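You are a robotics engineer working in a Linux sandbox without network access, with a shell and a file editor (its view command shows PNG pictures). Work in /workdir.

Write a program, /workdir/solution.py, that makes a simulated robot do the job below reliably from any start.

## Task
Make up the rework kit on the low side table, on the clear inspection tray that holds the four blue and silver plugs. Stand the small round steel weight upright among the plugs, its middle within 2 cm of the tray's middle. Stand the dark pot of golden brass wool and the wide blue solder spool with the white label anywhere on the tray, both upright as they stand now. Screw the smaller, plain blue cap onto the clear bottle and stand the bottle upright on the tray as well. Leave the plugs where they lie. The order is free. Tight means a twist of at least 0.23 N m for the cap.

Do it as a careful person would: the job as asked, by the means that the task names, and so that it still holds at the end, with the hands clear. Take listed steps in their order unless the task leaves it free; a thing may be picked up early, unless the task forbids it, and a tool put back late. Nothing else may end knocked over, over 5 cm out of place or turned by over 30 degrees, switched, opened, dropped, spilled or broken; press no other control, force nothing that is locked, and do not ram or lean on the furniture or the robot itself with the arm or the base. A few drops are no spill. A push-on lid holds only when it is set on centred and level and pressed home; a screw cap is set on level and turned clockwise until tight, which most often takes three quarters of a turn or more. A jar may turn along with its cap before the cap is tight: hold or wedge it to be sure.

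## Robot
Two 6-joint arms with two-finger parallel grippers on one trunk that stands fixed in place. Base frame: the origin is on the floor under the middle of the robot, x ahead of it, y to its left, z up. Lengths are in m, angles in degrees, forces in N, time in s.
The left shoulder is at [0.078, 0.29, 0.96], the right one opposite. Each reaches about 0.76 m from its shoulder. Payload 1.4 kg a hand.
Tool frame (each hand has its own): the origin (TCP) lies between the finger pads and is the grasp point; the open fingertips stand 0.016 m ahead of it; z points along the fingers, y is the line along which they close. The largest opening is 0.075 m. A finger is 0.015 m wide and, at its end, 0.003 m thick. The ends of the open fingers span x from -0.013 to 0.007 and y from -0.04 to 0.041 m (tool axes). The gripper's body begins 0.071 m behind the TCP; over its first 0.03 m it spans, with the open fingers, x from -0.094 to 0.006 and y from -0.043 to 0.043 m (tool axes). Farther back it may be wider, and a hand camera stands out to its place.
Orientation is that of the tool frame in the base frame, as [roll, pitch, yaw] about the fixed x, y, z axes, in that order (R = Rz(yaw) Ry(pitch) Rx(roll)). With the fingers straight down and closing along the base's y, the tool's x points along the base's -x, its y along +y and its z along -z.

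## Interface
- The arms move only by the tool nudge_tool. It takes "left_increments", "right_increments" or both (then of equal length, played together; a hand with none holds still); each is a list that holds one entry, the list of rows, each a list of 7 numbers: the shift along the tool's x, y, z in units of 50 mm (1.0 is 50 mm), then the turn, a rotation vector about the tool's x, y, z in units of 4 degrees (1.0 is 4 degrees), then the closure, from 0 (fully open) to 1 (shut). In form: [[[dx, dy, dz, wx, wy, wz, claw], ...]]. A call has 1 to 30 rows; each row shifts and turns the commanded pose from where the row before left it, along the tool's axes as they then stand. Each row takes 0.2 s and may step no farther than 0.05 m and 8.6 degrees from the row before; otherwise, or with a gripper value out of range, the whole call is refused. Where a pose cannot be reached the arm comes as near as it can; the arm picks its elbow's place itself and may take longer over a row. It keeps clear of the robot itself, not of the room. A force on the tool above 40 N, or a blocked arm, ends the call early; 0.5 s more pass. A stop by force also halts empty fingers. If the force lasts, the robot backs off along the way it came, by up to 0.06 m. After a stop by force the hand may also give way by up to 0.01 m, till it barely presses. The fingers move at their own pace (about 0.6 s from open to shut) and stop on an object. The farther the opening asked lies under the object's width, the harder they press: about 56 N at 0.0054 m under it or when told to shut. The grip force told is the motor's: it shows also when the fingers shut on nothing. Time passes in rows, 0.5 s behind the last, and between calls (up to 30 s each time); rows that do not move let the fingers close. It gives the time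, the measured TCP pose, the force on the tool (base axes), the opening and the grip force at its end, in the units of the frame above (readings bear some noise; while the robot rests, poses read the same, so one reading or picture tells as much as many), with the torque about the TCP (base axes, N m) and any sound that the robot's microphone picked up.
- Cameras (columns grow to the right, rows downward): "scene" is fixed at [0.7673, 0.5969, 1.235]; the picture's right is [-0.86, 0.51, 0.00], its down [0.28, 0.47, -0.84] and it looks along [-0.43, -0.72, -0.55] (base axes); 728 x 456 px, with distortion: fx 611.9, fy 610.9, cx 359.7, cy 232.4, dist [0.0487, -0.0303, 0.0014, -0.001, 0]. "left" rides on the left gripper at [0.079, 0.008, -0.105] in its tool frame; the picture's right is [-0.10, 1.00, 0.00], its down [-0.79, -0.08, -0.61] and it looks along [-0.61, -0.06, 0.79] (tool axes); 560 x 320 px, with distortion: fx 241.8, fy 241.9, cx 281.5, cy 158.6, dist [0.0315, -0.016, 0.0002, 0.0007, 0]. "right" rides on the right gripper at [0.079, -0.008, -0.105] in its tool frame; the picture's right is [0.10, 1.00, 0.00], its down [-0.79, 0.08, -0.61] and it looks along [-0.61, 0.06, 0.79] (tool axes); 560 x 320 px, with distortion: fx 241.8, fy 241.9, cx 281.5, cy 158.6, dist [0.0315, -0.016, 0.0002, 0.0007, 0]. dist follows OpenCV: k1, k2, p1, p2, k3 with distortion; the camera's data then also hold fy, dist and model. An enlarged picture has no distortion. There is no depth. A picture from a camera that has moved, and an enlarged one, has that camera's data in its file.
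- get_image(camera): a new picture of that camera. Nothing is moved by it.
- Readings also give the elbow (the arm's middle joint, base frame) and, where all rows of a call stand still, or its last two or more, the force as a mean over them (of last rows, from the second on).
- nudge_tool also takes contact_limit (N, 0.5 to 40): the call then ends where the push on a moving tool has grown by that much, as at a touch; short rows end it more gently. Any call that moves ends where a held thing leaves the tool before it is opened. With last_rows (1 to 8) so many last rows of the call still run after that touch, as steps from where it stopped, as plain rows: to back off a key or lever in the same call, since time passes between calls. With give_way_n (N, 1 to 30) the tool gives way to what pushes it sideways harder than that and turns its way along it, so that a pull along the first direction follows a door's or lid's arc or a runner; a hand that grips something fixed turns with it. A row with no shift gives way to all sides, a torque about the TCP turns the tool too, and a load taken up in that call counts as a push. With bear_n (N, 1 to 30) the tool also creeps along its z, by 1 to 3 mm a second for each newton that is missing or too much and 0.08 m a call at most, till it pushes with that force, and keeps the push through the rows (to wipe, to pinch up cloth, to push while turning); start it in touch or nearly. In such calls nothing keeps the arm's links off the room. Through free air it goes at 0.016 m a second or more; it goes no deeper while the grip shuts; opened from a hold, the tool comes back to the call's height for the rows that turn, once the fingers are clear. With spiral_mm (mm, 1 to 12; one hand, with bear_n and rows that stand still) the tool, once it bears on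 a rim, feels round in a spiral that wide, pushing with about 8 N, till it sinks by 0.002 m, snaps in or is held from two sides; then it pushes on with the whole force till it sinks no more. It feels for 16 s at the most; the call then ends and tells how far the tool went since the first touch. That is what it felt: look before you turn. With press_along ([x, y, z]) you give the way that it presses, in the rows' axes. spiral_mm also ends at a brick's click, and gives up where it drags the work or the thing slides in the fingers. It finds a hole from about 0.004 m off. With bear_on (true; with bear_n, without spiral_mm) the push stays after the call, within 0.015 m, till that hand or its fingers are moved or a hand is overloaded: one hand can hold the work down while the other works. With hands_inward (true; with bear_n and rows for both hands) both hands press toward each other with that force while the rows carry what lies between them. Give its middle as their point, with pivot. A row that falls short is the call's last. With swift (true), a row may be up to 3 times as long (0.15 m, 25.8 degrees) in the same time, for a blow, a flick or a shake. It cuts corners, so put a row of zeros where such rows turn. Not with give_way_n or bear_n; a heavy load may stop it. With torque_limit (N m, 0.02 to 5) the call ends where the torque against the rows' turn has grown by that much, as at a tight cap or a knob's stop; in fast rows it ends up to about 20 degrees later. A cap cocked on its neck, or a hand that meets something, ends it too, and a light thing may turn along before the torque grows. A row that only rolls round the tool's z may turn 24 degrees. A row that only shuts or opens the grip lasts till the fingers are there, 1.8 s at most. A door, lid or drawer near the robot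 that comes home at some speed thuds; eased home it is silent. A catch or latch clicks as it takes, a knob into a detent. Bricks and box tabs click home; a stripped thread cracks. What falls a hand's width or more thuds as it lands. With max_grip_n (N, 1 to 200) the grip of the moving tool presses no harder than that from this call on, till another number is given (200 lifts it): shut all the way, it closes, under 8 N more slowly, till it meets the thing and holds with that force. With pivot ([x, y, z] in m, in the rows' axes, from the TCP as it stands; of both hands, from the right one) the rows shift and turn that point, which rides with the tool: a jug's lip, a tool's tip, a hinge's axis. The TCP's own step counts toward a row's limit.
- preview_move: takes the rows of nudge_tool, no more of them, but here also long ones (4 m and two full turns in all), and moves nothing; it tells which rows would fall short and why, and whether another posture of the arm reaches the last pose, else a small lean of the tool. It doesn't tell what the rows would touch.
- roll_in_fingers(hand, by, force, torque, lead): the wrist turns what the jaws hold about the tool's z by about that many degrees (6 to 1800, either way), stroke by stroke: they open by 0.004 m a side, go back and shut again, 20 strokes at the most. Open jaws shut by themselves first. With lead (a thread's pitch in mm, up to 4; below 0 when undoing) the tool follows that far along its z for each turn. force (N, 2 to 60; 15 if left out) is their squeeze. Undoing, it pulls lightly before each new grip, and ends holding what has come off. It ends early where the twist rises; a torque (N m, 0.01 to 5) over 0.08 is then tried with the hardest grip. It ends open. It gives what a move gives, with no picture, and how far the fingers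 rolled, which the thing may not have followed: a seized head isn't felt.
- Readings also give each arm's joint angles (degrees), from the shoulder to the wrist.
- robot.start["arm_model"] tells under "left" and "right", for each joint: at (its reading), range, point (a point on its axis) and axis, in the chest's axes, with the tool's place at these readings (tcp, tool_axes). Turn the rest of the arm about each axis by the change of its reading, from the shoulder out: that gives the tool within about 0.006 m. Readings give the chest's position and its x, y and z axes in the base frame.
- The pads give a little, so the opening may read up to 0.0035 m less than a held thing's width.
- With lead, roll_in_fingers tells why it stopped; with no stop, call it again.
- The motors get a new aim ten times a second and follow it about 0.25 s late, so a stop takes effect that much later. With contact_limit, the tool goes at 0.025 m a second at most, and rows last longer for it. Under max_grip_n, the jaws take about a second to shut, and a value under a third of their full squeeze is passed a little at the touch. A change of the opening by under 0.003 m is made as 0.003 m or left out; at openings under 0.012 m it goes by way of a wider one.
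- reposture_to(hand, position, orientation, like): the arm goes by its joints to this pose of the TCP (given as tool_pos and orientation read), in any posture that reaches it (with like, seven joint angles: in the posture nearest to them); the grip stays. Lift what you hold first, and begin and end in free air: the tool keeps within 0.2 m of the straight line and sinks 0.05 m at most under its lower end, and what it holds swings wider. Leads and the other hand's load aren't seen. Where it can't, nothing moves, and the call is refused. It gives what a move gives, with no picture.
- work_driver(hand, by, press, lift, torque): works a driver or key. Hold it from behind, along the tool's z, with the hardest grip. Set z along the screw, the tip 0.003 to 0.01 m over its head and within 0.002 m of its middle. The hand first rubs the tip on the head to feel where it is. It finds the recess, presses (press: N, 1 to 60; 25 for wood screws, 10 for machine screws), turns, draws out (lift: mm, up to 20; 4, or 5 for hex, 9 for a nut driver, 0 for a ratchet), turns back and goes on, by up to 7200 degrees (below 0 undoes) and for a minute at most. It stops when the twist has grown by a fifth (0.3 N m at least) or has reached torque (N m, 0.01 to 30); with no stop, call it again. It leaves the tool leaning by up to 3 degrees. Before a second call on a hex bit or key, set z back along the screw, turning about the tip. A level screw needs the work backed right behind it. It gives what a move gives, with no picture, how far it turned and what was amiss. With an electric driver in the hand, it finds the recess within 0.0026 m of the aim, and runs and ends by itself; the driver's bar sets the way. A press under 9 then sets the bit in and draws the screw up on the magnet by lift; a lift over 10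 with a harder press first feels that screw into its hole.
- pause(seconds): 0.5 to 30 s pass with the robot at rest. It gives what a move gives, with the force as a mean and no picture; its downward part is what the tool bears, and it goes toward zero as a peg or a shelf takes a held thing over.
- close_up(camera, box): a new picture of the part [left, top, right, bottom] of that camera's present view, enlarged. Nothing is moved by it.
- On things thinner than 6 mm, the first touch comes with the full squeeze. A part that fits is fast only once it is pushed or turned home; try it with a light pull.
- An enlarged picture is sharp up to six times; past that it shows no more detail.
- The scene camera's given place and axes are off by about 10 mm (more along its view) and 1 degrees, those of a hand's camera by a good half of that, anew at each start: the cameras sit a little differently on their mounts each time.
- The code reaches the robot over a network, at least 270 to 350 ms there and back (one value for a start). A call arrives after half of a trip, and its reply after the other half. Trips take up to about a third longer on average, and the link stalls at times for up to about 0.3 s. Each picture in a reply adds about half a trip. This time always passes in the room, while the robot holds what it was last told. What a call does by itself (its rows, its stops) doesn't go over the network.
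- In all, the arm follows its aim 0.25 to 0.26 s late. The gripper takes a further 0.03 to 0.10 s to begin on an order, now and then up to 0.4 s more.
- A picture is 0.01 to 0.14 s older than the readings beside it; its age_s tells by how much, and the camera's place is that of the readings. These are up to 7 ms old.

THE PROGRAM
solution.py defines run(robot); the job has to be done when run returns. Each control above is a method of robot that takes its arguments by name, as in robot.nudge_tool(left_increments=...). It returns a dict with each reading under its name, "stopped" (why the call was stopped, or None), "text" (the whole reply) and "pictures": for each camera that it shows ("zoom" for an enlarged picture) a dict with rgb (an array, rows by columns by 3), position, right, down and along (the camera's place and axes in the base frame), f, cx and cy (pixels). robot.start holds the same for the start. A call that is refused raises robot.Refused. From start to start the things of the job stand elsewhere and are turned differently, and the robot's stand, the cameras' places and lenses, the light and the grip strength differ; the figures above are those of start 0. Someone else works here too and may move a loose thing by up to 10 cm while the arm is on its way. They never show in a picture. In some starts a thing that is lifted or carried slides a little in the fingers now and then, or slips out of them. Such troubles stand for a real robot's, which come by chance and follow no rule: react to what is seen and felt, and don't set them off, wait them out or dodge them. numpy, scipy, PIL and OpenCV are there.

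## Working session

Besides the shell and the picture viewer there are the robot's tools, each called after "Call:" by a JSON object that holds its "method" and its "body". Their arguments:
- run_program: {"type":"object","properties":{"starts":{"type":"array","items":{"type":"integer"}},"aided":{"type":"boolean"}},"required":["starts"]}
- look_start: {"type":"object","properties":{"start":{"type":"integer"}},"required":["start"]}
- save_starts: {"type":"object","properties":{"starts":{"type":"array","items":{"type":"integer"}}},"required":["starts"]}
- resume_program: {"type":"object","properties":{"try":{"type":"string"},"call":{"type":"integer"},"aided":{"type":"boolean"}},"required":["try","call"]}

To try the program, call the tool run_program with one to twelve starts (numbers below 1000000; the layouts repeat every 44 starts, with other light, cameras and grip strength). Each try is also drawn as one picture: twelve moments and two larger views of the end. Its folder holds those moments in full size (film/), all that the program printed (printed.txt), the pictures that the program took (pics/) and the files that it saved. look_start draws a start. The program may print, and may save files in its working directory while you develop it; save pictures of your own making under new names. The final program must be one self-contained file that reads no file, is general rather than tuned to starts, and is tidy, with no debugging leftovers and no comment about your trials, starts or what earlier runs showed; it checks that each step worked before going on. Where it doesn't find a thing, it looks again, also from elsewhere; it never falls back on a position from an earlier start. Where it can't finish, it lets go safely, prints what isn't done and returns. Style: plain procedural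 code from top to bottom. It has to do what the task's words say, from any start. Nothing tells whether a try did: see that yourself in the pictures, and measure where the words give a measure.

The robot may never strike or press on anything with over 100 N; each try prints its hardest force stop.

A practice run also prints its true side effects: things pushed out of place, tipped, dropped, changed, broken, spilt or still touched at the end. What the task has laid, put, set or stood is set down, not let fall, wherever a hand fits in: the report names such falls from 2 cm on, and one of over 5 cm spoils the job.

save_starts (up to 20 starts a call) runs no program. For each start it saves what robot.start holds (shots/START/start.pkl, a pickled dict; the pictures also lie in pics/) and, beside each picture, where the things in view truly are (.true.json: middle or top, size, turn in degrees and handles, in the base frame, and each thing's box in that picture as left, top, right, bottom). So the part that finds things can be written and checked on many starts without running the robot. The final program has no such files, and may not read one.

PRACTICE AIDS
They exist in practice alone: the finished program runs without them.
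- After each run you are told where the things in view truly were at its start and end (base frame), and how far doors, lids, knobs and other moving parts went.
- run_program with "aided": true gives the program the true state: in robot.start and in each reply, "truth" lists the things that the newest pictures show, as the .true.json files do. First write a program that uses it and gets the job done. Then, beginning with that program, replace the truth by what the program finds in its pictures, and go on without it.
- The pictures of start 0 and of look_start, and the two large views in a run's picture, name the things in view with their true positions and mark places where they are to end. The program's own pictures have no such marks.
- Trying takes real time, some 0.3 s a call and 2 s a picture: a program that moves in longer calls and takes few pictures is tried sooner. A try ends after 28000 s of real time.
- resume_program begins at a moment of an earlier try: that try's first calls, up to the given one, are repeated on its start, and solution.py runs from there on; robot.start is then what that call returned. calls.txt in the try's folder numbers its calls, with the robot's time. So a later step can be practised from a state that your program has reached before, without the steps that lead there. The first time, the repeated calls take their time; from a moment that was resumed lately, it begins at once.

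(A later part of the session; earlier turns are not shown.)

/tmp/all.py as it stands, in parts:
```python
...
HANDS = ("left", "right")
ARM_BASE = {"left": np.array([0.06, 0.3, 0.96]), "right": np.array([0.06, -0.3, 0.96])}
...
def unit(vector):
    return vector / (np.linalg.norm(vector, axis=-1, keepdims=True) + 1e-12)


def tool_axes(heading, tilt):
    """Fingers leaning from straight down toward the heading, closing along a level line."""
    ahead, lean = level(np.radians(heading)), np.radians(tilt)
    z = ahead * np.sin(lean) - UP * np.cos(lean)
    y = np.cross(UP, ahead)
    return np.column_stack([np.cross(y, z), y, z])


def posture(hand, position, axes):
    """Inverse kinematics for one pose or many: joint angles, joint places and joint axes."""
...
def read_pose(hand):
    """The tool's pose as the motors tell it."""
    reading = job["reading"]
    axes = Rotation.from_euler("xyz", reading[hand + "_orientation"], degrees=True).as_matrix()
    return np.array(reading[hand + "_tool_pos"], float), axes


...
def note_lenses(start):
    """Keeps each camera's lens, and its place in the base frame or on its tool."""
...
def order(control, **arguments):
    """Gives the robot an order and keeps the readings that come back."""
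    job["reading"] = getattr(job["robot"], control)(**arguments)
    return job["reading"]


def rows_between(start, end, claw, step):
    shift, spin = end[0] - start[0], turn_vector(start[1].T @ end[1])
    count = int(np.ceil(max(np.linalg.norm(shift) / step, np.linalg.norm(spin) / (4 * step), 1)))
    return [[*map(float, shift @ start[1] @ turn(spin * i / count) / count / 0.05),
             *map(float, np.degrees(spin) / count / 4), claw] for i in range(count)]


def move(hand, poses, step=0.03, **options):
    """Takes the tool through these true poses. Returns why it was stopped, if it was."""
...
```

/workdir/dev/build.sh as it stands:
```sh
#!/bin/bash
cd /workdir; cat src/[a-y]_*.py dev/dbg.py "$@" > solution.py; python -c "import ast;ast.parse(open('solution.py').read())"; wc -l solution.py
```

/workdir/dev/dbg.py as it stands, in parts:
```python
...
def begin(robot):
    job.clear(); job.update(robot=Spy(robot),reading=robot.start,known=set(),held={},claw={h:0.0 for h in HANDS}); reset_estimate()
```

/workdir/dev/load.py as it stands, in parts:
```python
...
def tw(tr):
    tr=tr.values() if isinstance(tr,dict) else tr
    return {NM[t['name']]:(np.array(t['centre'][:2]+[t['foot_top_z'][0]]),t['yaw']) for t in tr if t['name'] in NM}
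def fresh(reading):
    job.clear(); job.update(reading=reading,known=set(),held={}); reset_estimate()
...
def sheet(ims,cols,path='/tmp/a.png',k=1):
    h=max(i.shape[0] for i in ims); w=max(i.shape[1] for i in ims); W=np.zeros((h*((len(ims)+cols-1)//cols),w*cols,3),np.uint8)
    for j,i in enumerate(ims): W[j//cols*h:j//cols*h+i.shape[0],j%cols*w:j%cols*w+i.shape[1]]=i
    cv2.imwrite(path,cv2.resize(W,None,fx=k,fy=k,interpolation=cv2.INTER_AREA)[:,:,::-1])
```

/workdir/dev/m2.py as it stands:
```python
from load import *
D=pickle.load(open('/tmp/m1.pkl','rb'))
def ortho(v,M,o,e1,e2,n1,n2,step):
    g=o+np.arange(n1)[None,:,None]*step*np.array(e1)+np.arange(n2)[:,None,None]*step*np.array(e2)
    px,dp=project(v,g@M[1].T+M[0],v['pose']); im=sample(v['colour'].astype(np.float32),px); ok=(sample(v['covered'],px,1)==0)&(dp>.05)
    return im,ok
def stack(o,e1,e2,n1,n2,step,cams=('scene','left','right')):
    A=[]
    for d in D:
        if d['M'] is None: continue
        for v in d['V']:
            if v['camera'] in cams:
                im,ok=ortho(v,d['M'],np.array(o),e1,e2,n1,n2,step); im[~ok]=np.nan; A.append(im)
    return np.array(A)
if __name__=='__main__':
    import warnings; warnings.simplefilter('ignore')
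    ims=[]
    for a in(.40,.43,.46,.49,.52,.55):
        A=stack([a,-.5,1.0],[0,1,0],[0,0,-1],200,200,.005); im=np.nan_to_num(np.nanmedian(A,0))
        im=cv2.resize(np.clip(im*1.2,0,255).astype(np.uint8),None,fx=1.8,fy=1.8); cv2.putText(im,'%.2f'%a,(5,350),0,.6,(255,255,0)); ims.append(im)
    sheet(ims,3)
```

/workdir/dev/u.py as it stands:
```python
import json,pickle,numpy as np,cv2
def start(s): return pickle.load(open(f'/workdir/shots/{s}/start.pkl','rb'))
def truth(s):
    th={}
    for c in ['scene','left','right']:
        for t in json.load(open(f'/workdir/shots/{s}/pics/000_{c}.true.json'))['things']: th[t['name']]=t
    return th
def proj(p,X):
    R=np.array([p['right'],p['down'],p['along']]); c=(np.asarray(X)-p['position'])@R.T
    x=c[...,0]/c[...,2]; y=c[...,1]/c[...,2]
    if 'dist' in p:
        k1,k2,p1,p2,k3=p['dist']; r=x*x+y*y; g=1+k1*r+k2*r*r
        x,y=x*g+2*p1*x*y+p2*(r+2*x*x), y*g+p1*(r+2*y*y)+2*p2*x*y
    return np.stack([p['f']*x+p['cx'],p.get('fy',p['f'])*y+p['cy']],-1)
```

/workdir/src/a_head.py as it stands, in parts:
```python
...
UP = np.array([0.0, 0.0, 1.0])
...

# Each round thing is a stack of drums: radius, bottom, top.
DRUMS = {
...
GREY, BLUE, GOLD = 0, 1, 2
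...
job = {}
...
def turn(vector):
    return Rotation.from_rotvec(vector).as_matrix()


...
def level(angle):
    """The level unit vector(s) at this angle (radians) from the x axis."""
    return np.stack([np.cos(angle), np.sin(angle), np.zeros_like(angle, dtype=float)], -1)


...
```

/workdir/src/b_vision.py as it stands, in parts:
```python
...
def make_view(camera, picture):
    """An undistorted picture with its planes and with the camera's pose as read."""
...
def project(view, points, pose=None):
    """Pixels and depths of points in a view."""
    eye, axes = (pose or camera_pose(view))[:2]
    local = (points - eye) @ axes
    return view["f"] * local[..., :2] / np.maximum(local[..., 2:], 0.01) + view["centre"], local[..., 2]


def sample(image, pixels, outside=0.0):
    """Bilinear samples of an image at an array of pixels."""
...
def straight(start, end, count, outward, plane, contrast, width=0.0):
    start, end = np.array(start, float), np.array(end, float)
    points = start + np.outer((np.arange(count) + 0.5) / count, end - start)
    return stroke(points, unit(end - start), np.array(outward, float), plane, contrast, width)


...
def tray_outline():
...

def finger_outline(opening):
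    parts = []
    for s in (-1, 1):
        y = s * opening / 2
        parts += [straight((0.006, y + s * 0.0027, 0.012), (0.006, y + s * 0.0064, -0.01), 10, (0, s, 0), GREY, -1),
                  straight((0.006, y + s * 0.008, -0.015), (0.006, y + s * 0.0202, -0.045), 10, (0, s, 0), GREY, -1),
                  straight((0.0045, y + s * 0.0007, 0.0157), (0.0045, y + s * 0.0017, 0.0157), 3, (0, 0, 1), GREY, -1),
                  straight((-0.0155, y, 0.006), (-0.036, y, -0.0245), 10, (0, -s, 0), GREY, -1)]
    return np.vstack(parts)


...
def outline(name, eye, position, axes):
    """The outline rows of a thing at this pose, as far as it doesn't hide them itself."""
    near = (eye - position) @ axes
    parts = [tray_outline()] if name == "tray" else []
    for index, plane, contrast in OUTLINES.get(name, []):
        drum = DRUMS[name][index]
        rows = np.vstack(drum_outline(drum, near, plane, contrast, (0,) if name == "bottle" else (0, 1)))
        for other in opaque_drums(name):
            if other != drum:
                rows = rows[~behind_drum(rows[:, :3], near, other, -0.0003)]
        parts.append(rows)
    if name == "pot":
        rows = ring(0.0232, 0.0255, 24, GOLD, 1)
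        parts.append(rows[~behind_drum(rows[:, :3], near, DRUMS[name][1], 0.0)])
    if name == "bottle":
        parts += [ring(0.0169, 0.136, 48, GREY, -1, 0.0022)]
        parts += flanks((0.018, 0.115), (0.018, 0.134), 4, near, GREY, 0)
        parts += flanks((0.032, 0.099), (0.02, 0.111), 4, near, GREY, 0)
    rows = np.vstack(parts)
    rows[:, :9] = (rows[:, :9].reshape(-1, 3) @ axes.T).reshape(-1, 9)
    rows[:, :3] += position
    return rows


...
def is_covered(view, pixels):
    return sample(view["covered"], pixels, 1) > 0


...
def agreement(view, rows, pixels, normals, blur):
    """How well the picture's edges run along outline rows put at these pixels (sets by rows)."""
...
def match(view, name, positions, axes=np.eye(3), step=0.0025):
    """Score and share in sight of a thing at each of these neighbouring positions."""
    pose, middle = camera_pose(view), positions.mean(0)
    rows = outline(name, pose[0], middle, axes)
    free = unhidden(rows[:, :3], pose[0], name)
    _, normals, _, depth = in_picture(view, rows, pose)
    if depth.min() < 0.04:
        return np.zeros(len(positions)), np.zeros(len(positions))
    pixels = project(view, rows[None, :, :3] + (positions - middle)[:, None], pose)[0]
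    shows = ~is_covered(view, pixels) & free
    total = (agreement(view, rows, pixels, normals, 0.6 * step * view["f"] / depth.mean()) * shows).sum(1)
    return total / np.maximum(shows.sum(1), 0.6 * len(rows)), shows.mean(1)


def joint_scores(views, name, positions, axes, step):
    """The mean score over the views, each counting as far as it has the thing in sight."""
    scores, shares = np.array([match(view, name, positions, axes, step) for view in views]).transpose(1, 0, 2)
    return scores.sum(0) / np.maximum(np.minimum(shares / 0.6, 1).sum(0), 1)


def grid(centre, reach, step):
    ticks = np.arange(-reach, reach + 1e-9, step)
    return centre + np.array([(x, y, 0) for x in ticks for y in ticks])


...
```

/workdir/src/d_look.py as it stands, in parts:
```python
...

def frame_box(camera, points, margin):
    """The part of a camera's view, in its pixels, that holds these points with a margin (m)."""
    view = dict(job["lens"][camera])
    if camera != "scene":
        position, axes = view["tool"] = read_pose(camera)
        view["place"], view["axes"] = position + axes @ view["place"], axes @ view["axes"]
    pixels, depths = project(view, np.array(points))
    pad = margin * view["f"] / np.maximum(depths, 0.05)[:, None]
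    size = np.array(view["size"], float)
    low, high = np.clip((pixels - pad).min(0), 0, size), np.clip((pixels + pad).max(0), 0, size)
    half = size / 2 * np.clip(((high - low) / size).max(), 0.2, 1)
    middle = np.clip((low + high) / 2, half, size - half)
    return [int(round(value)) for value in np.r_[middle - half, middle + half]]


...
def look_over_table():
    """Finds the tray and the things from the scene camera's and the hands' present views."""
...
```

```bash
cd /workdir; python - <<'EOF'
import re
p='src/a_head.py'; s=open(p).read()
s=s.replace('''# Each round thing is''','''# The inspection machine, from the floor under its drawer's knob; x points into it. Its reel and
# its stiff tape hang over the side table.
KNOB_HEIGHT, CABINET_TOP, CABINET_HALF = 0.652, 0.727, 0.307
REEL = np.array([-0.428, 0.118, 1.175])
TAPE = np.array([(-0.428, 0.133, 1.07), (-0.378, 0.13, 1.016), (-0.308, 0.118, 0.96), (-0.228, 0.106, 0.92),
                 (-0.128, 0.086, 0.888), (-0.028, 0.07, 0.876), (0.1, 0.068, 0.876)])

# Each round thing is''')
open(p,'w').write(s)
p='src/b_vision.py'; s=open(p).read()
s=s.replace('''def finger_outline(''','''def machine_outline(eye):
    parts = [straight(a + [0, s * 0.01, 0], b + [0, s * 0.01, 0], 3, (0, s, 0), GREY, 1)
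             for a, b in zip(TAPE, TAPE[1:]) for s in (-1, 1)]
    if eye[0] < -0.05:
        half, knob = CABINET_HALF, KNOB_HEIGHT
        parts.append(straight((0.012, -half, CABINET_TOP), (0.012, half, CABINET_TOP), 36, UP, GREY, 1))
        for s in (-1, 1):
            parts += [straight((0.012, s * half, CABINET_TOP), (0.012, s * half, 0.5), 9, (0, s, 0), GREY, 1),
                      straight((0, s * 0.016, knob - 0.01), (0, s * 0.016, knob + 0.01), 6, (0, s, 0), GREY, -1),
                      straight((0, -0.01, knob + s * 0.016), (0, 0.01, knob + s * 0.016), 6, s * UP, GREY, -1)]
    return np.vstack(parts)


def finger_outline(''')
s=s.replace('''    parts = [tray_outline()] if name == "tray" else []
''','''    parts = [tray_outline()] if name == "tray" else [machine_outline(near)] if name == "machine" else []
''')
s=s.replace('''    if depth.min() < 0.04:
        return np.zeros(len(positions)), np.zeros(len(positions))
    pixels = project(view, rows[None, :, :3] + (positions - middle)[:, None], pose)[0]
    shows = ~is_covered(view, pixels) & free
    total = (agreement(view, rows, pixels, normals, 0.6 * step * view["f"] / depth.mean()) * shows).sum(1)
''','''    pixels = project(view, rows[None, :, :3] + (positions - middle)[:, None], pose)[0]
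    shows = ~is_covered(view, pixels) & free & (depth > 0.04)
    blur = 0.6 * step * view["f"] / max(np.median(depth), 0.05)
    total = (agreement(view, rows, pixels, normals, blur) * shows).sum(1)
''')
open(p,'w').write(s)
p='src/d_look.py'; s=open(p).read()
s=s.replace('''def frame_box(''','''def search_machine(views):
    """The machine's best pose: dark spots on a pale ground suggest its knob, and its outline decides."""
    positions, suggested = grid(np.array([0.65, -0.1, 0.0]), 0.55, 0.005), []
    for view in views:
        pixels, depth = project(view, positions + KNOB_HEIGHT * UP)
        grey = cv2.GaussianBlur(view["planes"][..., GREY] * (view["covered"] == 0), (0, 0), 1.0)
        around = level(np.arange(8) * np.pi / 4)[:, :2] * (0.034 * view["f"] / np.maximum(depth, 0.2))[:, None, None]
        around = sample(grey, pixels[:, None] + around)
        scores = (2 * around.min(1) - around.max(1) - sample(grey, pixels)) * (~is_covered(view, pixels) & (depth > 0.2))
        for _ in range(6):
            suggested.append(positions[scores.argmax()])
            scores[np.linalg.norm(positions - suggested[-1], axis=1) < 0.04] = -999
    rough = []
    for position in suggested:
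        facing = np.arctan2(position[1], position[0] - 0.4)
        for yaw in facing + np.radians(np.arange(-75, 76, 5)):
            near = grid(position, 0.02, 0.01)
            scores = joint_scores(views, "machine", near, turn(UP * yaw), 0.015)
            rough.append((scores.max(), near[scores.argmax()], yaw))
    best = (-1.0, positions[0], 0.0)
    for _, position, rough_yaw in sorted(rough, key=lambda found: -found[0])[:5]:
        for yaw in rough_yaw + np.radians(np.arange(-4, 4.1, 1.0)):
            near = grid(position, 0.016, 0.004)
            scores = joint_scores(views, "machine", near, turn(UP * yaw), 0.008)
            best = max(best, (scores.max(), near[scores.argmax()], yaw), key=lambda found: found[0])
    return best


def frame_box(''')
open(p,'w').write(s)
EOF
cd dev; cat > t4.py <<'EOF'
from load import *
D={d['s']:d['M'] for d in pickle.load(open('/tmp/m1.pkl','rb'))}
out={}
for s in range(int(sys.argv[1]),44,2):
    d=start(s); T=tw(truth(s)); fresh(d); t=time.time()
    V=job['first views']=[make_view(c,d['pictures'][c]) for c in('scene','left','right')]
    look_over_table(); t=time.time()
    sc,p,yaw=search_machine(V); R=turn(UP*yaw); reel=p+R@REEL
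    print(s,'%.2f'%sc,'reel',(reel[:2]*1e3).round(),'err',((reel-D[s][0])[:2]*1e3).round() if D[s] else '?','yaw %.1f'%((np.degrees(yaw)-T['cap'][1])%360-180),[('%.2f/%.1f'%tuple(a[0] for a in match(v,'machine',p[None],R,.008))) for v in V],'%.1fs'%(time.time()-t))
EOF
export OMP_NUM_THREADS=1 OPENBLAS_NUM_THREADS=1; (python t4.py 0 > /tmp/o0 & python t4.py 1 > /tmp/o1; wait); sort -n /tmp/o0 /tmp/o1 | tr -d "'"
```

```text
0 0.80 reel [630.  27.] err [-5. -3.] yaw -0.3 [0.72/1.0, 0.62/0.5, 0.65/0.4] 3.1s
1 0.78 reel [723.  85.] err ? yaw 1.0 [0.72/0.9, 0.58/0.4, 0.26/0.2] 3.3s
2 0.76 reel [726.  87.] err ? yaw 2.3 [0.76/0.9, 0.63/0.5, 0.12/0.1] 3.7s
3 0.48 reel [199. 493.] err [-221.  158.] yaw -13.8 [0.79/0.7, 0.24/0.5, 0.19/0.5] 3.0s
4 0.49 reel [ 225. -140.] err ? yaw -1.8 [0.42/0.5, 0.00/0.0, 0.08/0.1] 3.5s
5 0.67 reel [338. 122.] err [-132.  137.] yaw -13.8 [0.77/0.9, -0.00/0.0, 0.02/0.1] 3.2s
6 0.52 reel [228.  72.] err [-235.   61.] yaw 14.8 [0.90/0.6, -0.05/0.2, 0.29/0.5] 2.9s
7 0.74 reel [536.  83.] err [2. 2.] yaw 1.1 [0.75/1.0, 0.11/0.1, 0.14/0.1] 3.2s
8 0.79 reel [647.  83.] err [12.  3.] yaw -0.3 [0.75/1.0, 0.51/0.4, 0.55/0.4] 3.0s
9 0.39 reel [ 358. -337.] err ? yaw 179.1 [0.33/0.7, 0.00/0.0, 0.41/0.6] 4.2s
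10 0.67 reel [636.  39.] err [1. 9.] yaw 0.4 [0.61/1.0, 0.01/0.0, 0.50/0.4] 3.7s
11 0.41 reel [ 485. -795.] err [  115. -1080.] yaw 175.2 [0.41/0.6, 0.00/0.0, 0.00/0.0] 2.8s
12 0.41 reel [142. 328.] err [-278.   -7.] yaw 9.3 [0.46/1.0, 0.17/0.4, 0.33/0.4] 3.0s
13 0.33 reel [168.  69.] err [-366.  -12.] yaw 53.7 [0.36/0.5, 0.20/0.3, 0.07/0.3] 3.0s
14 0.68 reel [739.  86.] err ? yaw -0.7 [0.59/0.8, 0.58/0.5, 0.20/0.1] 3.3s
15 0.82 reel [685. 125.] err ? yaw -1.1 [0.85/1.0, 0.54/0.4, 0.00/0.0] 3.4s
16 0.76 reel [591.  34.] err [6. 4.] yaw 0.2 [0.76/1.0, 0.43/0.4, 0.53/0.4] 3.0s
17 0.74 reel [686. 240.] err ? yaw -1.6 [0.67/1.0, 0.67/0.5, 0.00/0.0] 3.0s
18 0.35 reel [ 350. -187.] err [ -70. -522.] yaw 85.4 [0.19/0.9, 0.27/0.3, 0.30/0.4] 3.5s
19 0.65 reel [623.  84.] err ? yaw 2.0 [0.67/1.0, 0.21/0.2, 0.21/0.2] 3.6s
20 0.87 reel [534. 144.] err ? yaw -0.4 [0.96/0.9, 0.37/0.3, 0.10/0.1] 3.1s
21 0.60 reel [633.  81.] err ? yaw 0.4 [0.73/0.9, -0.01/0.1, 0.31/0.4] 3.7s
22 0.36 reel [ 849. -113.] err [214. -93.] yaw 40.4 [0.12/0.3, 0.24/0.2, 0.00/0.0] 3.8s
23 0.43 reel [ 323. -111.] err ? yaw 91.8 [0.52/0.7, 0.24/0.4, 0.02/0.1] 4.3s
24 0.65 reel [466. 225.] err [3. 2.] yaw -0.6 [0.84/1.0, 0.13/0.2, 0.09/0.2] 3.4s
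25 0.77 reel [782. 135.] err ? yaw 0.5 [0.78/0.9, 0.66/0.5, 0.13/0.1] 3.2s
26 0.77 reel [630.  39.] err [-5.  9.] yaw 1.2 [0.70/1.0, 0.56/0.4, 0.51/0.4] 3.5s
27 0.67 reel [792. 139.] err ? yaw 1.0 [0.58/0.9, 0.65/0.5, 0.13/0.1] 3.5s
28 0.47 reel [447. 450.] err ? yaw -7.1 [0.82/0.7, 0.10/0.4, -0.02/0.2] 3.4s
29 0.69 reel [740.  71.] err ? yaw -1.6 [0.68/0.8, 0.23/0.2, 0.19/0.1] 3.5s
30 0.39 reel [940. 217.] err ? yaw -12.9 [0.41/0.6, 0.01/0.1, 0.00/0.0] 4.0s
31 0.66 reel [731.  81.] err ? yaw 1.7 [0.64/0.9, 0.43/0.4, 0.18/0.1] 3.9s
32 0.69 reel [735. 197.] err ? yaw -2.1 [0.80/0.8, 0.34/0.4, 0.00/0.0] 3.5s
33 0.70 reel [645.  88.] err ? yaw -0.6 [0.68/0.9, 0.11/0.1, 0.11/0.1] 3.4s
34 0.81 reel [680. -73.] err [-5. -3.] yaw -0.9 [0.73/1.0, 0.09/0.1, 0.63/0.4] 3.5s
35 0.39 reel [111. 351.] err [-259.   66.] yaw -2.6 [0.62/0.9, 0.31/0.5, 0.19/0.6] 3.3s
36 0.82 reel [690.  74.] err [ 5. -6.] yaw -0.1 [0.81/0.9, 0.66/0.5, 0.64/0.4] 3.9s
37 0.70 reel [798. 354.] err ? yaw 3.7 [0.77/0.8, 0.09/0.1, 0.00/0.0] 3.4s
38 0.45 reel [544. 349.] err [-141.  219.] yaw 19.7 [0.60/1.0, 0.03/0.1, 0.02/0.2] 3.8s
39 0.76 reel [631.  86.] err [-4.  6.] yaw 0.9 [0.62/1.0, 0.58/0.4, 0.28/0.2] 2.9s
40 0.76 reel [628.  93.] err [-7. 13.] yaw 0.2 [0.75/1.0, 0.48/0.4, 0.26/0.2] 3.0s
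41 0.77 reel [591.  19.] err [  6. -11.] yaw -0.7 [0.75/0.9, 0.67/0.5, 0.41/0.3] 3.6s
42 0.79 reel [630. -21.] err [-5. -1.] yaw 0.3 [0.71/1.0, 0.68/0.5, 0.57/0.4] 3.2s
43 0.56 reel [780. 135.] err ? yaw 0.4 [0.42/0.9, 0.49/0.4, 0.11/0.1] 3.5s
```

```bash
cd /workdir/dev; cat > x3.py <<'EOF'
def jstep(h,dq):
    p,R=read_pose(h); _,pl,di,_=posture(h,p,R); dq=np.radians(dq)
    shift=(np.cross(di,p-pl)*dq[:,None]).sum(0); spin=(di*dq[:,None]).sum(0)
    order('nudge_tool',**{h+'_increments':[rows_between((p,R),(p+shift,turn(spin)@R),0,.01)]})
    return posture(h,*read_pose(h))[0]
def run(robot):
    begin(robot); note_lenses(robot.start); np.set_printoptions(precision=2); out=[]
    for h,p,hd,t in(('right',[.33,-.15,.86],30,0),('right',[.6,-.1,.78],20,50),('left',[.55,.1,.78],-22,45)):
        move(h,[(np.array([.36,p[1],.88]),tool_axes(hd,t/2)),(np.array(p),tool_axes(hd,t))])
        sg=np.array([1,-1,1,1,1,1.]); q0=jstep(h,2*sg); Q=[]
        for s in(-1,1):
            for k in range(9): Q.append((jstep(h,s*.25*sg)-q0)*sg)
        out.append(Q)
        move(h,[(np.array([.3,p[1]*2,.92]),tool_axes(0,0))])
    pickle.dump(out,open('q.pkl','wb'))
EOF
./build.sh dev/x3.py
```

```text
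887 solution.py
```

Call:
{"method": "run_program", "body": {"starts": [1,14,36]}}

```text
start 1: the program ran to its end; ended at 80 s after 63 calls; force stops 0; side effects: none; picture: runs/014_start1/film.png
truly, at the start (base frame, m): test weight middle [0.35, 0.065, 0.682], turned -3.0 degrees; parts tray middle [0.641, -0.03, 0.668], turned 90.0 degrees; brass wool pot middle [0.476, 0.071, 0.678], turned 119.0 degrees; solder spool middle [0.471, -0.035, 0.68], turned -76.0 degrees; brine bottle middle [0.392, -0.168, 0.728], turned -152.0 degrees; cap middle [0.381, -0.03, 0.673], turned 90.0 degrees; data plug middle [0.586, -0.07, 0.674], turned 180.0 degrees; data plug middle [0.586, 0.01, 0.674], turned 180.0 degrees; data plug middle [0.696, -0.07, 0.674], turned -180.0 degrees; data plug middle [0.696, 0.01, 0.674], turned 180.0 degrees
truly, at the end (base frame, m): test weight middle [0.35, 0.065, 0.682], turned -3.0 degrees; parts tray middle [0.641, -0.03, 0.668], turned 90.0 degrees; brass wool pot middle [0.476, 0.071, 0.678], turned 119.0 degrees; solder spool middle [0.471, -0.035, 0.68], turned -76.0 degrees; brine bottle middle [0.392, -0.168, 0.728], turned -152.0 degrees; cap middle [0.381, -0.03, 0.673], turned 90.0 degrees; data plug middle [0.586, -0.07, 0.674], turned 180.0 degrees; data plug middle [0.586, 0.01, 0.674], turned 180.0 degrees
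truly, parts that move: inspection machine take-up spool turns from 0 (shut) to 360 (open) degrees: 0 at the start, 0 to 0 on the way, 0 at the end

start 14: the program ran to its end; ended at 77 s after 63 calls; force stops 0; side effects: none; picture: runs/014_start14/film.png
truly, at the start (base frame, m): test weight middle [0.352, 0.137, 0.682], turned -67.0 degrees; parts tray middle [0.618, -0.03, 0.668], turned 90.0 degrees; brass wool pot middle [0.411, 0.052, 0.678], turned 48.0 degrees; solder spool middle [0.458, -0.055, 0.68], turned 180.0 degrees; brine bottle middle [0.35, -0.152, 0.728], turned -123.0 degrees; cap middle [0.358, -0.03, 0.673], turned 90.0 degrees; data plug middle [0.563, -0.07, 0.674], turned 180.0 degrees; data plug middle [0.563, 0.01, 0.674], turned 180.0 degrees; data plug middle [0.673, -0.07, 0.674], turned -180.0 degrees
truly, at the end (base frame, m): test weight middle [0.352, 0.137, 0.682], turned -67.0 degrees; parts tray middle [0.618, -0.03, 0.668], turned 90.0 degrees; brass wool pot middle [0.411, 0.052, 0.678], turned 48.0 degrees; solder spool middle [0.458, -0.055, 0.68], turned 180.0 degrees; brine bottle middle [0.35, -0.152, 0.728], turned -123.0 degrees; cap middle [0.358, -0.03, 0.673], turned 90.0 degrees; data plug middle [0.563, -0.07, 0.674], turned 180.0 degrees; data plug middle [0.563, 0.01, 0.674], turned 180.0 degrees
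truly, parts that move: inspection machine take-up spool turns from 0 (shut) to 360 (open) degrees: 0 at the start, 0 to 0 on the way, 0 at the end

start 36: the program ran to its end; ended at 82 s after 63 calls; force stops 0; side effects: none; picture: runs/014_start36/film.png
truly, at the start (base frame, m): test weight middle [0.487, 0.198, 0.682], turned -37.0 degrees; parts tray middle [0.66, 0.13, 0.668], turned 90.0 degrees; brass wool pot middle [0.376, 0.244, 0.678], turned 49.0 degrees; solder spool middle [0.5, 0.105, 0.68], turned 180.0 degrees; brine bottle middle [0.489, -0.006, 0.728], turned 11.0 degrees; cap middle [0.4, 0.13, 0.673], turned 90.0 degrees; data plug middle [0.605, 0.09, 0.674], turned 180.0 degrees; data plug middle [0.605, 0.17, 0.674], turned 180.0 degrees; inspection machine take-up spool middle [0.699, 0.08, 1.175], turned to 0.0 degrees (shut 0.0, open 360.0)
truly, at the end (base frame, m): test weight middle [0.487, 0.198, 0.682], turned -37.0 degrees; parts tray middle [0.66, 0.13, 0.668], turned 90.0 degrees; brass wool pot middle [0.376, 0.244, 0.678], turned 49.0 degrees; solder spool middle [0.5, 0.105, 0.68], turned 180.0 degrees; brine bottle middle [0.489, -0.006, 0.728], turned 11.0 degrees; cap middle [0.4, 0.13, 0.673], turned 90.0 degrees; data plug middle [0.605, 0.17, 0.674], turned 180.0 degrees; data plug middle [0.605, 0.09, 0.674], turned 180.0 degrees
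truly, parts that move: inspection machine take-up spool turns from 0 (shut) to 360 (open) degrees: 0 at the start, 0 to 0 on the way, 0 at the end
```

```bash
cd /workdir/dev; python - <<'EOF'
import pickle,numpy as np
np.set_printoptions(linewidth=200,suppress=True,precision=2)
for s in(1,14,36):
    for k,Q in enumerate(pickle.load(open(f'/workdir/runs/014_start{s}/q.pkl','rb'))):
        Q=np.array(Q); print(s,k,'lost down',2.25+Q[8],'lost up',2.25-(Q[17]-Q[8]))
        if s==1 and k==1: print(Q.T)
EOF
```

```text
1 0 lost down [0.51 1.42 0.99 0.56 3.63 0.61] lost up [0.36 0.93 0.5  0.84 3.63 0.46]
1 1 lost down [0.5  1.64 0.4  0.87 3.59 0.67] lost up [0.58 1.58 0.65 0.76 3.59 0.6 ]
[[-0.12 -0.21 -0.31 -0.68 -0.73 -1.24 -1.29 -1.48 -1.75 -1.69 -1.61 -1.45 -1.13 -0.98 -0.7  -0.48 -0.23 -0.08]
 [-0.03 -0.1  -0.1  -0.15 -0.19 -0.15 -0.25 -0.5  -0.61 -0.6  -0.52 -0.58 -0.57 -0.51 -0.48 -0.33 -0.31  0.06]
 [-0.01 -0.06 -0.34 -0.7  -0.83 -1.08 -1.46 -1.72 -1.85 -1.94 -1.79 -1.69 -1.45 -1.38 -0.81 -0.43 -0.42 -0.24]
 [-0.12 -0.14 -0.06 -0.16 -0.47 -0.79 -1.02 -1.31 -1.38 -1.28 -1.45 -1.31 -1.34 -0.85 -0.78 -0.71  0.1   0.1 ]
 [ 0.06  0.06  0.05  0.49  0.34  1.07  1.02  1.21  1.34  1.37  1.35  1.33  1.02  0.97  0.59  0.44  0.12  0.  ]
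 [ 0.11  0.12  0.11 -0.47 -0.46 -0.93 -0.91 -1.48 -1.58 -1.61 -1.43 -1.33 -0.75 -0.76 -0.5  -0.35 -0.02  0.07]]
1 2 lost down [0.5  1.59 0.72 0.2  4.03 0.91] lost up [0.34 1.66 0.66 0.13 3.94 0.57]
14 0 lost down [0.42 1.18 0.75 0.64 4.03 0.32] lost up [0.56 1.25 0.86 0.61 3.73 0.26]
14 1 lost down [0.43 1.59 0.53 0.29 3.88 0.4 ] lost up [0.47 1.54 0.4  0.57 3.9  0.57]
14 2 lost down [0.47 1.57 0.5  0.8  3.97 0.74] lost up [0.49 1.61 0.58 0.97 3.86 0.97]
36 0 lost down [0.5  1.09 1.06 0.66 3.33 1.  ] lost up [0.32 0.97 0.57 0.42 3.5  0.52]
36 1 lost down [0.34 1.59 0.44 0.67 3.87 0.71] lost up [0.43 1.84 0.88 0.38 3.9  0.5 ]
36 2 lost down [0.53 1.63 0.09 1.18 3.54 0.79] lost up [0.53 1.88 0.78 0.55 3.48 0.42]
```

```bash
cd /workdir/dev; cat > m6.py <<'EOF'
from m2 import *
import warnings; warnings.simplefilter('ignore')
# silhouette carving of the robot's dark stand from the scene views
xs,ys,zs=np.arange(-.2,.25,.01),np.arange(-.5,.5,.01),np.arange(.6,1.0,.01)
G=np.stack(np.meshgrid(xs,ys,zs,indexing='ij'),-1).reshape(-1,3); dark=np.zeros(len(G)); n=np.zeros(len(G))
for d in D:
    v=d['V'][0]; px,dp=project(v,G,v['pose']); c=sample(v['colour'].astype(np.float32),px,-1); ok=c[:,0]>=0
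    dark+=ok&(c.max(1)<45)&(c[:,1]-c[:,0]<8); n+=ok
F=(dark/np.maximum(n,8)).reshape(len(xs),len(ys),len(zs))>.8
for k,z in enumerate(zs):
    if k%2==0 and F[:,:,k].any():
        i,j=np.nonzero(F[:,:,k]); m=F[:,abs(ys-.18)<.011,k].any(1); print('%.2f x %.2f..%.2f y %.2f..%.2f'%(z,xs[i.min()],xs[i.max()],ys[j.min()],ys[j.max()]),xs[m][[0,-1]] if m.any() else '')
EOF
python m6.py
```

```text
0.60 x -0.20..0.11 y -0.38..0.24 [-0.19 -0.18]
0.62 x -0.20..0.11 y -0.50..0.26 [-0.2  -0.11]
0.64 x -0.20..0.11 y -0.50..0.29 [-0.2  -0.11]
0.66 x -0.20..0.11 y -0.50..0.31 [-0.2 -0.1]
0.68 x -0.20..0.11 y -0.50..0.33 [-0.11 -0.04]
0.70 x -0.20..0.12 y -0.50..0.33 [-0.1  -0.02]
0.72 x -0.20..0.12 y -0.50..0.36 [-0.03  0.02]
0.74 x -0.20..0.12 y -0.49..0.37 [0.   0.05]
0.76 x -0.20..0.13 y -0.49..0.38 [0.03 0.09]
0.78 x -0.17..0.14 y -0.47..0.38 [0.06 0.13]
0.80 x -0.15..0.16 y -0.45..0.42 [0.08 0.16]
0.82 x -0.13..0.18 y -0.44..0.42 [0.1  0.17]
0.84 x -0.10..0.21 y -0.43..0.39 [0.13 0.19]
0.86 x -0.09..0.23 y -0.41..0.36 [0.17 0.23]
0.88 x -0.08..0.24 y -0.36..0.34 [0.21 0.24]
0.90 x -0.07..0.24 y -0.34..0.33 [0.24 0.24]
0.92 x -0.11..0.24 y -0.33..0.34 
0.94 x -0.11..0.24 y -0.33..0.34 
0.96 x -0.11..0.24 y -0.32..0.33 
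0.98 x -0.14..0.24 y -0.29..0.30 
```

```bash
cd /workdir/dev; cat > m7.py <<'EOF'
from m2 import *
ims=[]
for s in(6,24,0,12):
    v=D[s]['V'][0]; im=np.clip(255*(v['colour'].astype(np.float32)/255)**.55,0,255).astype(np.uint8).copy()
    for (x0,x1,y,z0,z1),col in(((-.06,.13,.38,.73,.79),(255,0,0)),):
        C=np.array(list(itertools.product((x0,x1),(-y,y),(z0,z1)))); P=project(v,C,v['pose'])[0].astype(int)
        for i in range(8):
            for b in(1,2,4):
                if i&b==0: cv2.line(im,P[i].tolist(),P[i|b].tolist(),col,1)
    for h in HANDS: cv2.line(im,*project(v,ARM_BASE[h]-np.outer([0,.17],UP),v['pose'])[0].astype(int).tolist(),(255,255,0),1)
    ims.append(im[:240,160:])
sheet(ims,2)
EOF
python m7.py
```

```text
(no output)
```

View /tmp/a.png

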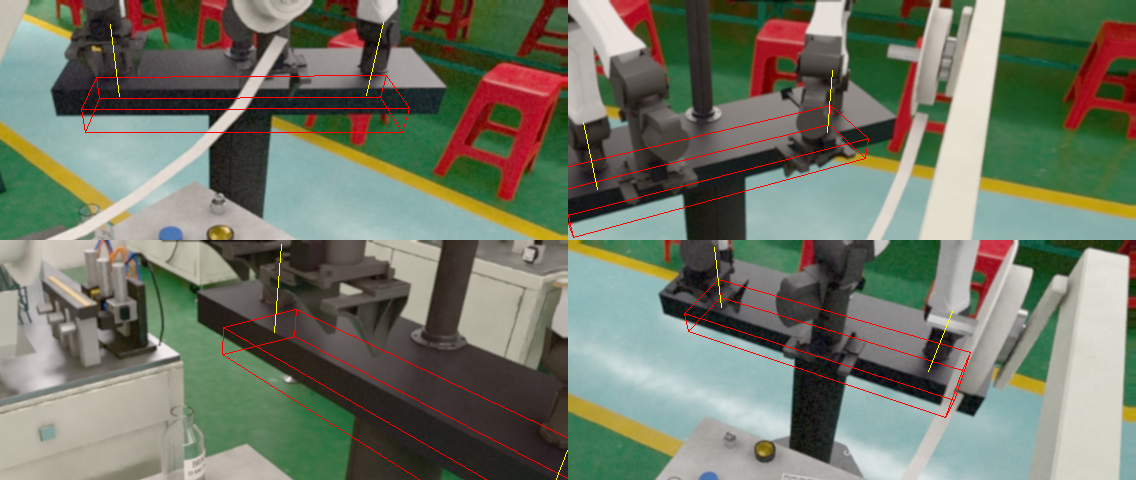

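```bash
cd /workdir/dev; cat > m8.py <<'EOF'
from m2 import *
def tri(obs):
    A=np.zeros((3,3)); b=np.zeros(3)
    for s,u,w in obs:
        v=D[s]['V'][0]; e,R=v['pose']; d=unit(R@np.r_[(np.array([u+160,w])-v['centre'])/v['f'],1]); P=np.eye(3)-np.outer(d,d); A+=P; b+=P@e
    return np.linalg.solve(A,b)*1e3
print(tri([(6,447,88),(24,327,119),(12,417,153)]),tri([(6,52,88),(0,198,50),(12,92,52)]),tri([(6,53,115),(0,199,80),(12,95,72)]))
EOF
python m8.py
```

```text
[159.85 430.19 854.31] [ 160.24 -427.34  858.08] [ 150.45 -442.17  788.16]
```

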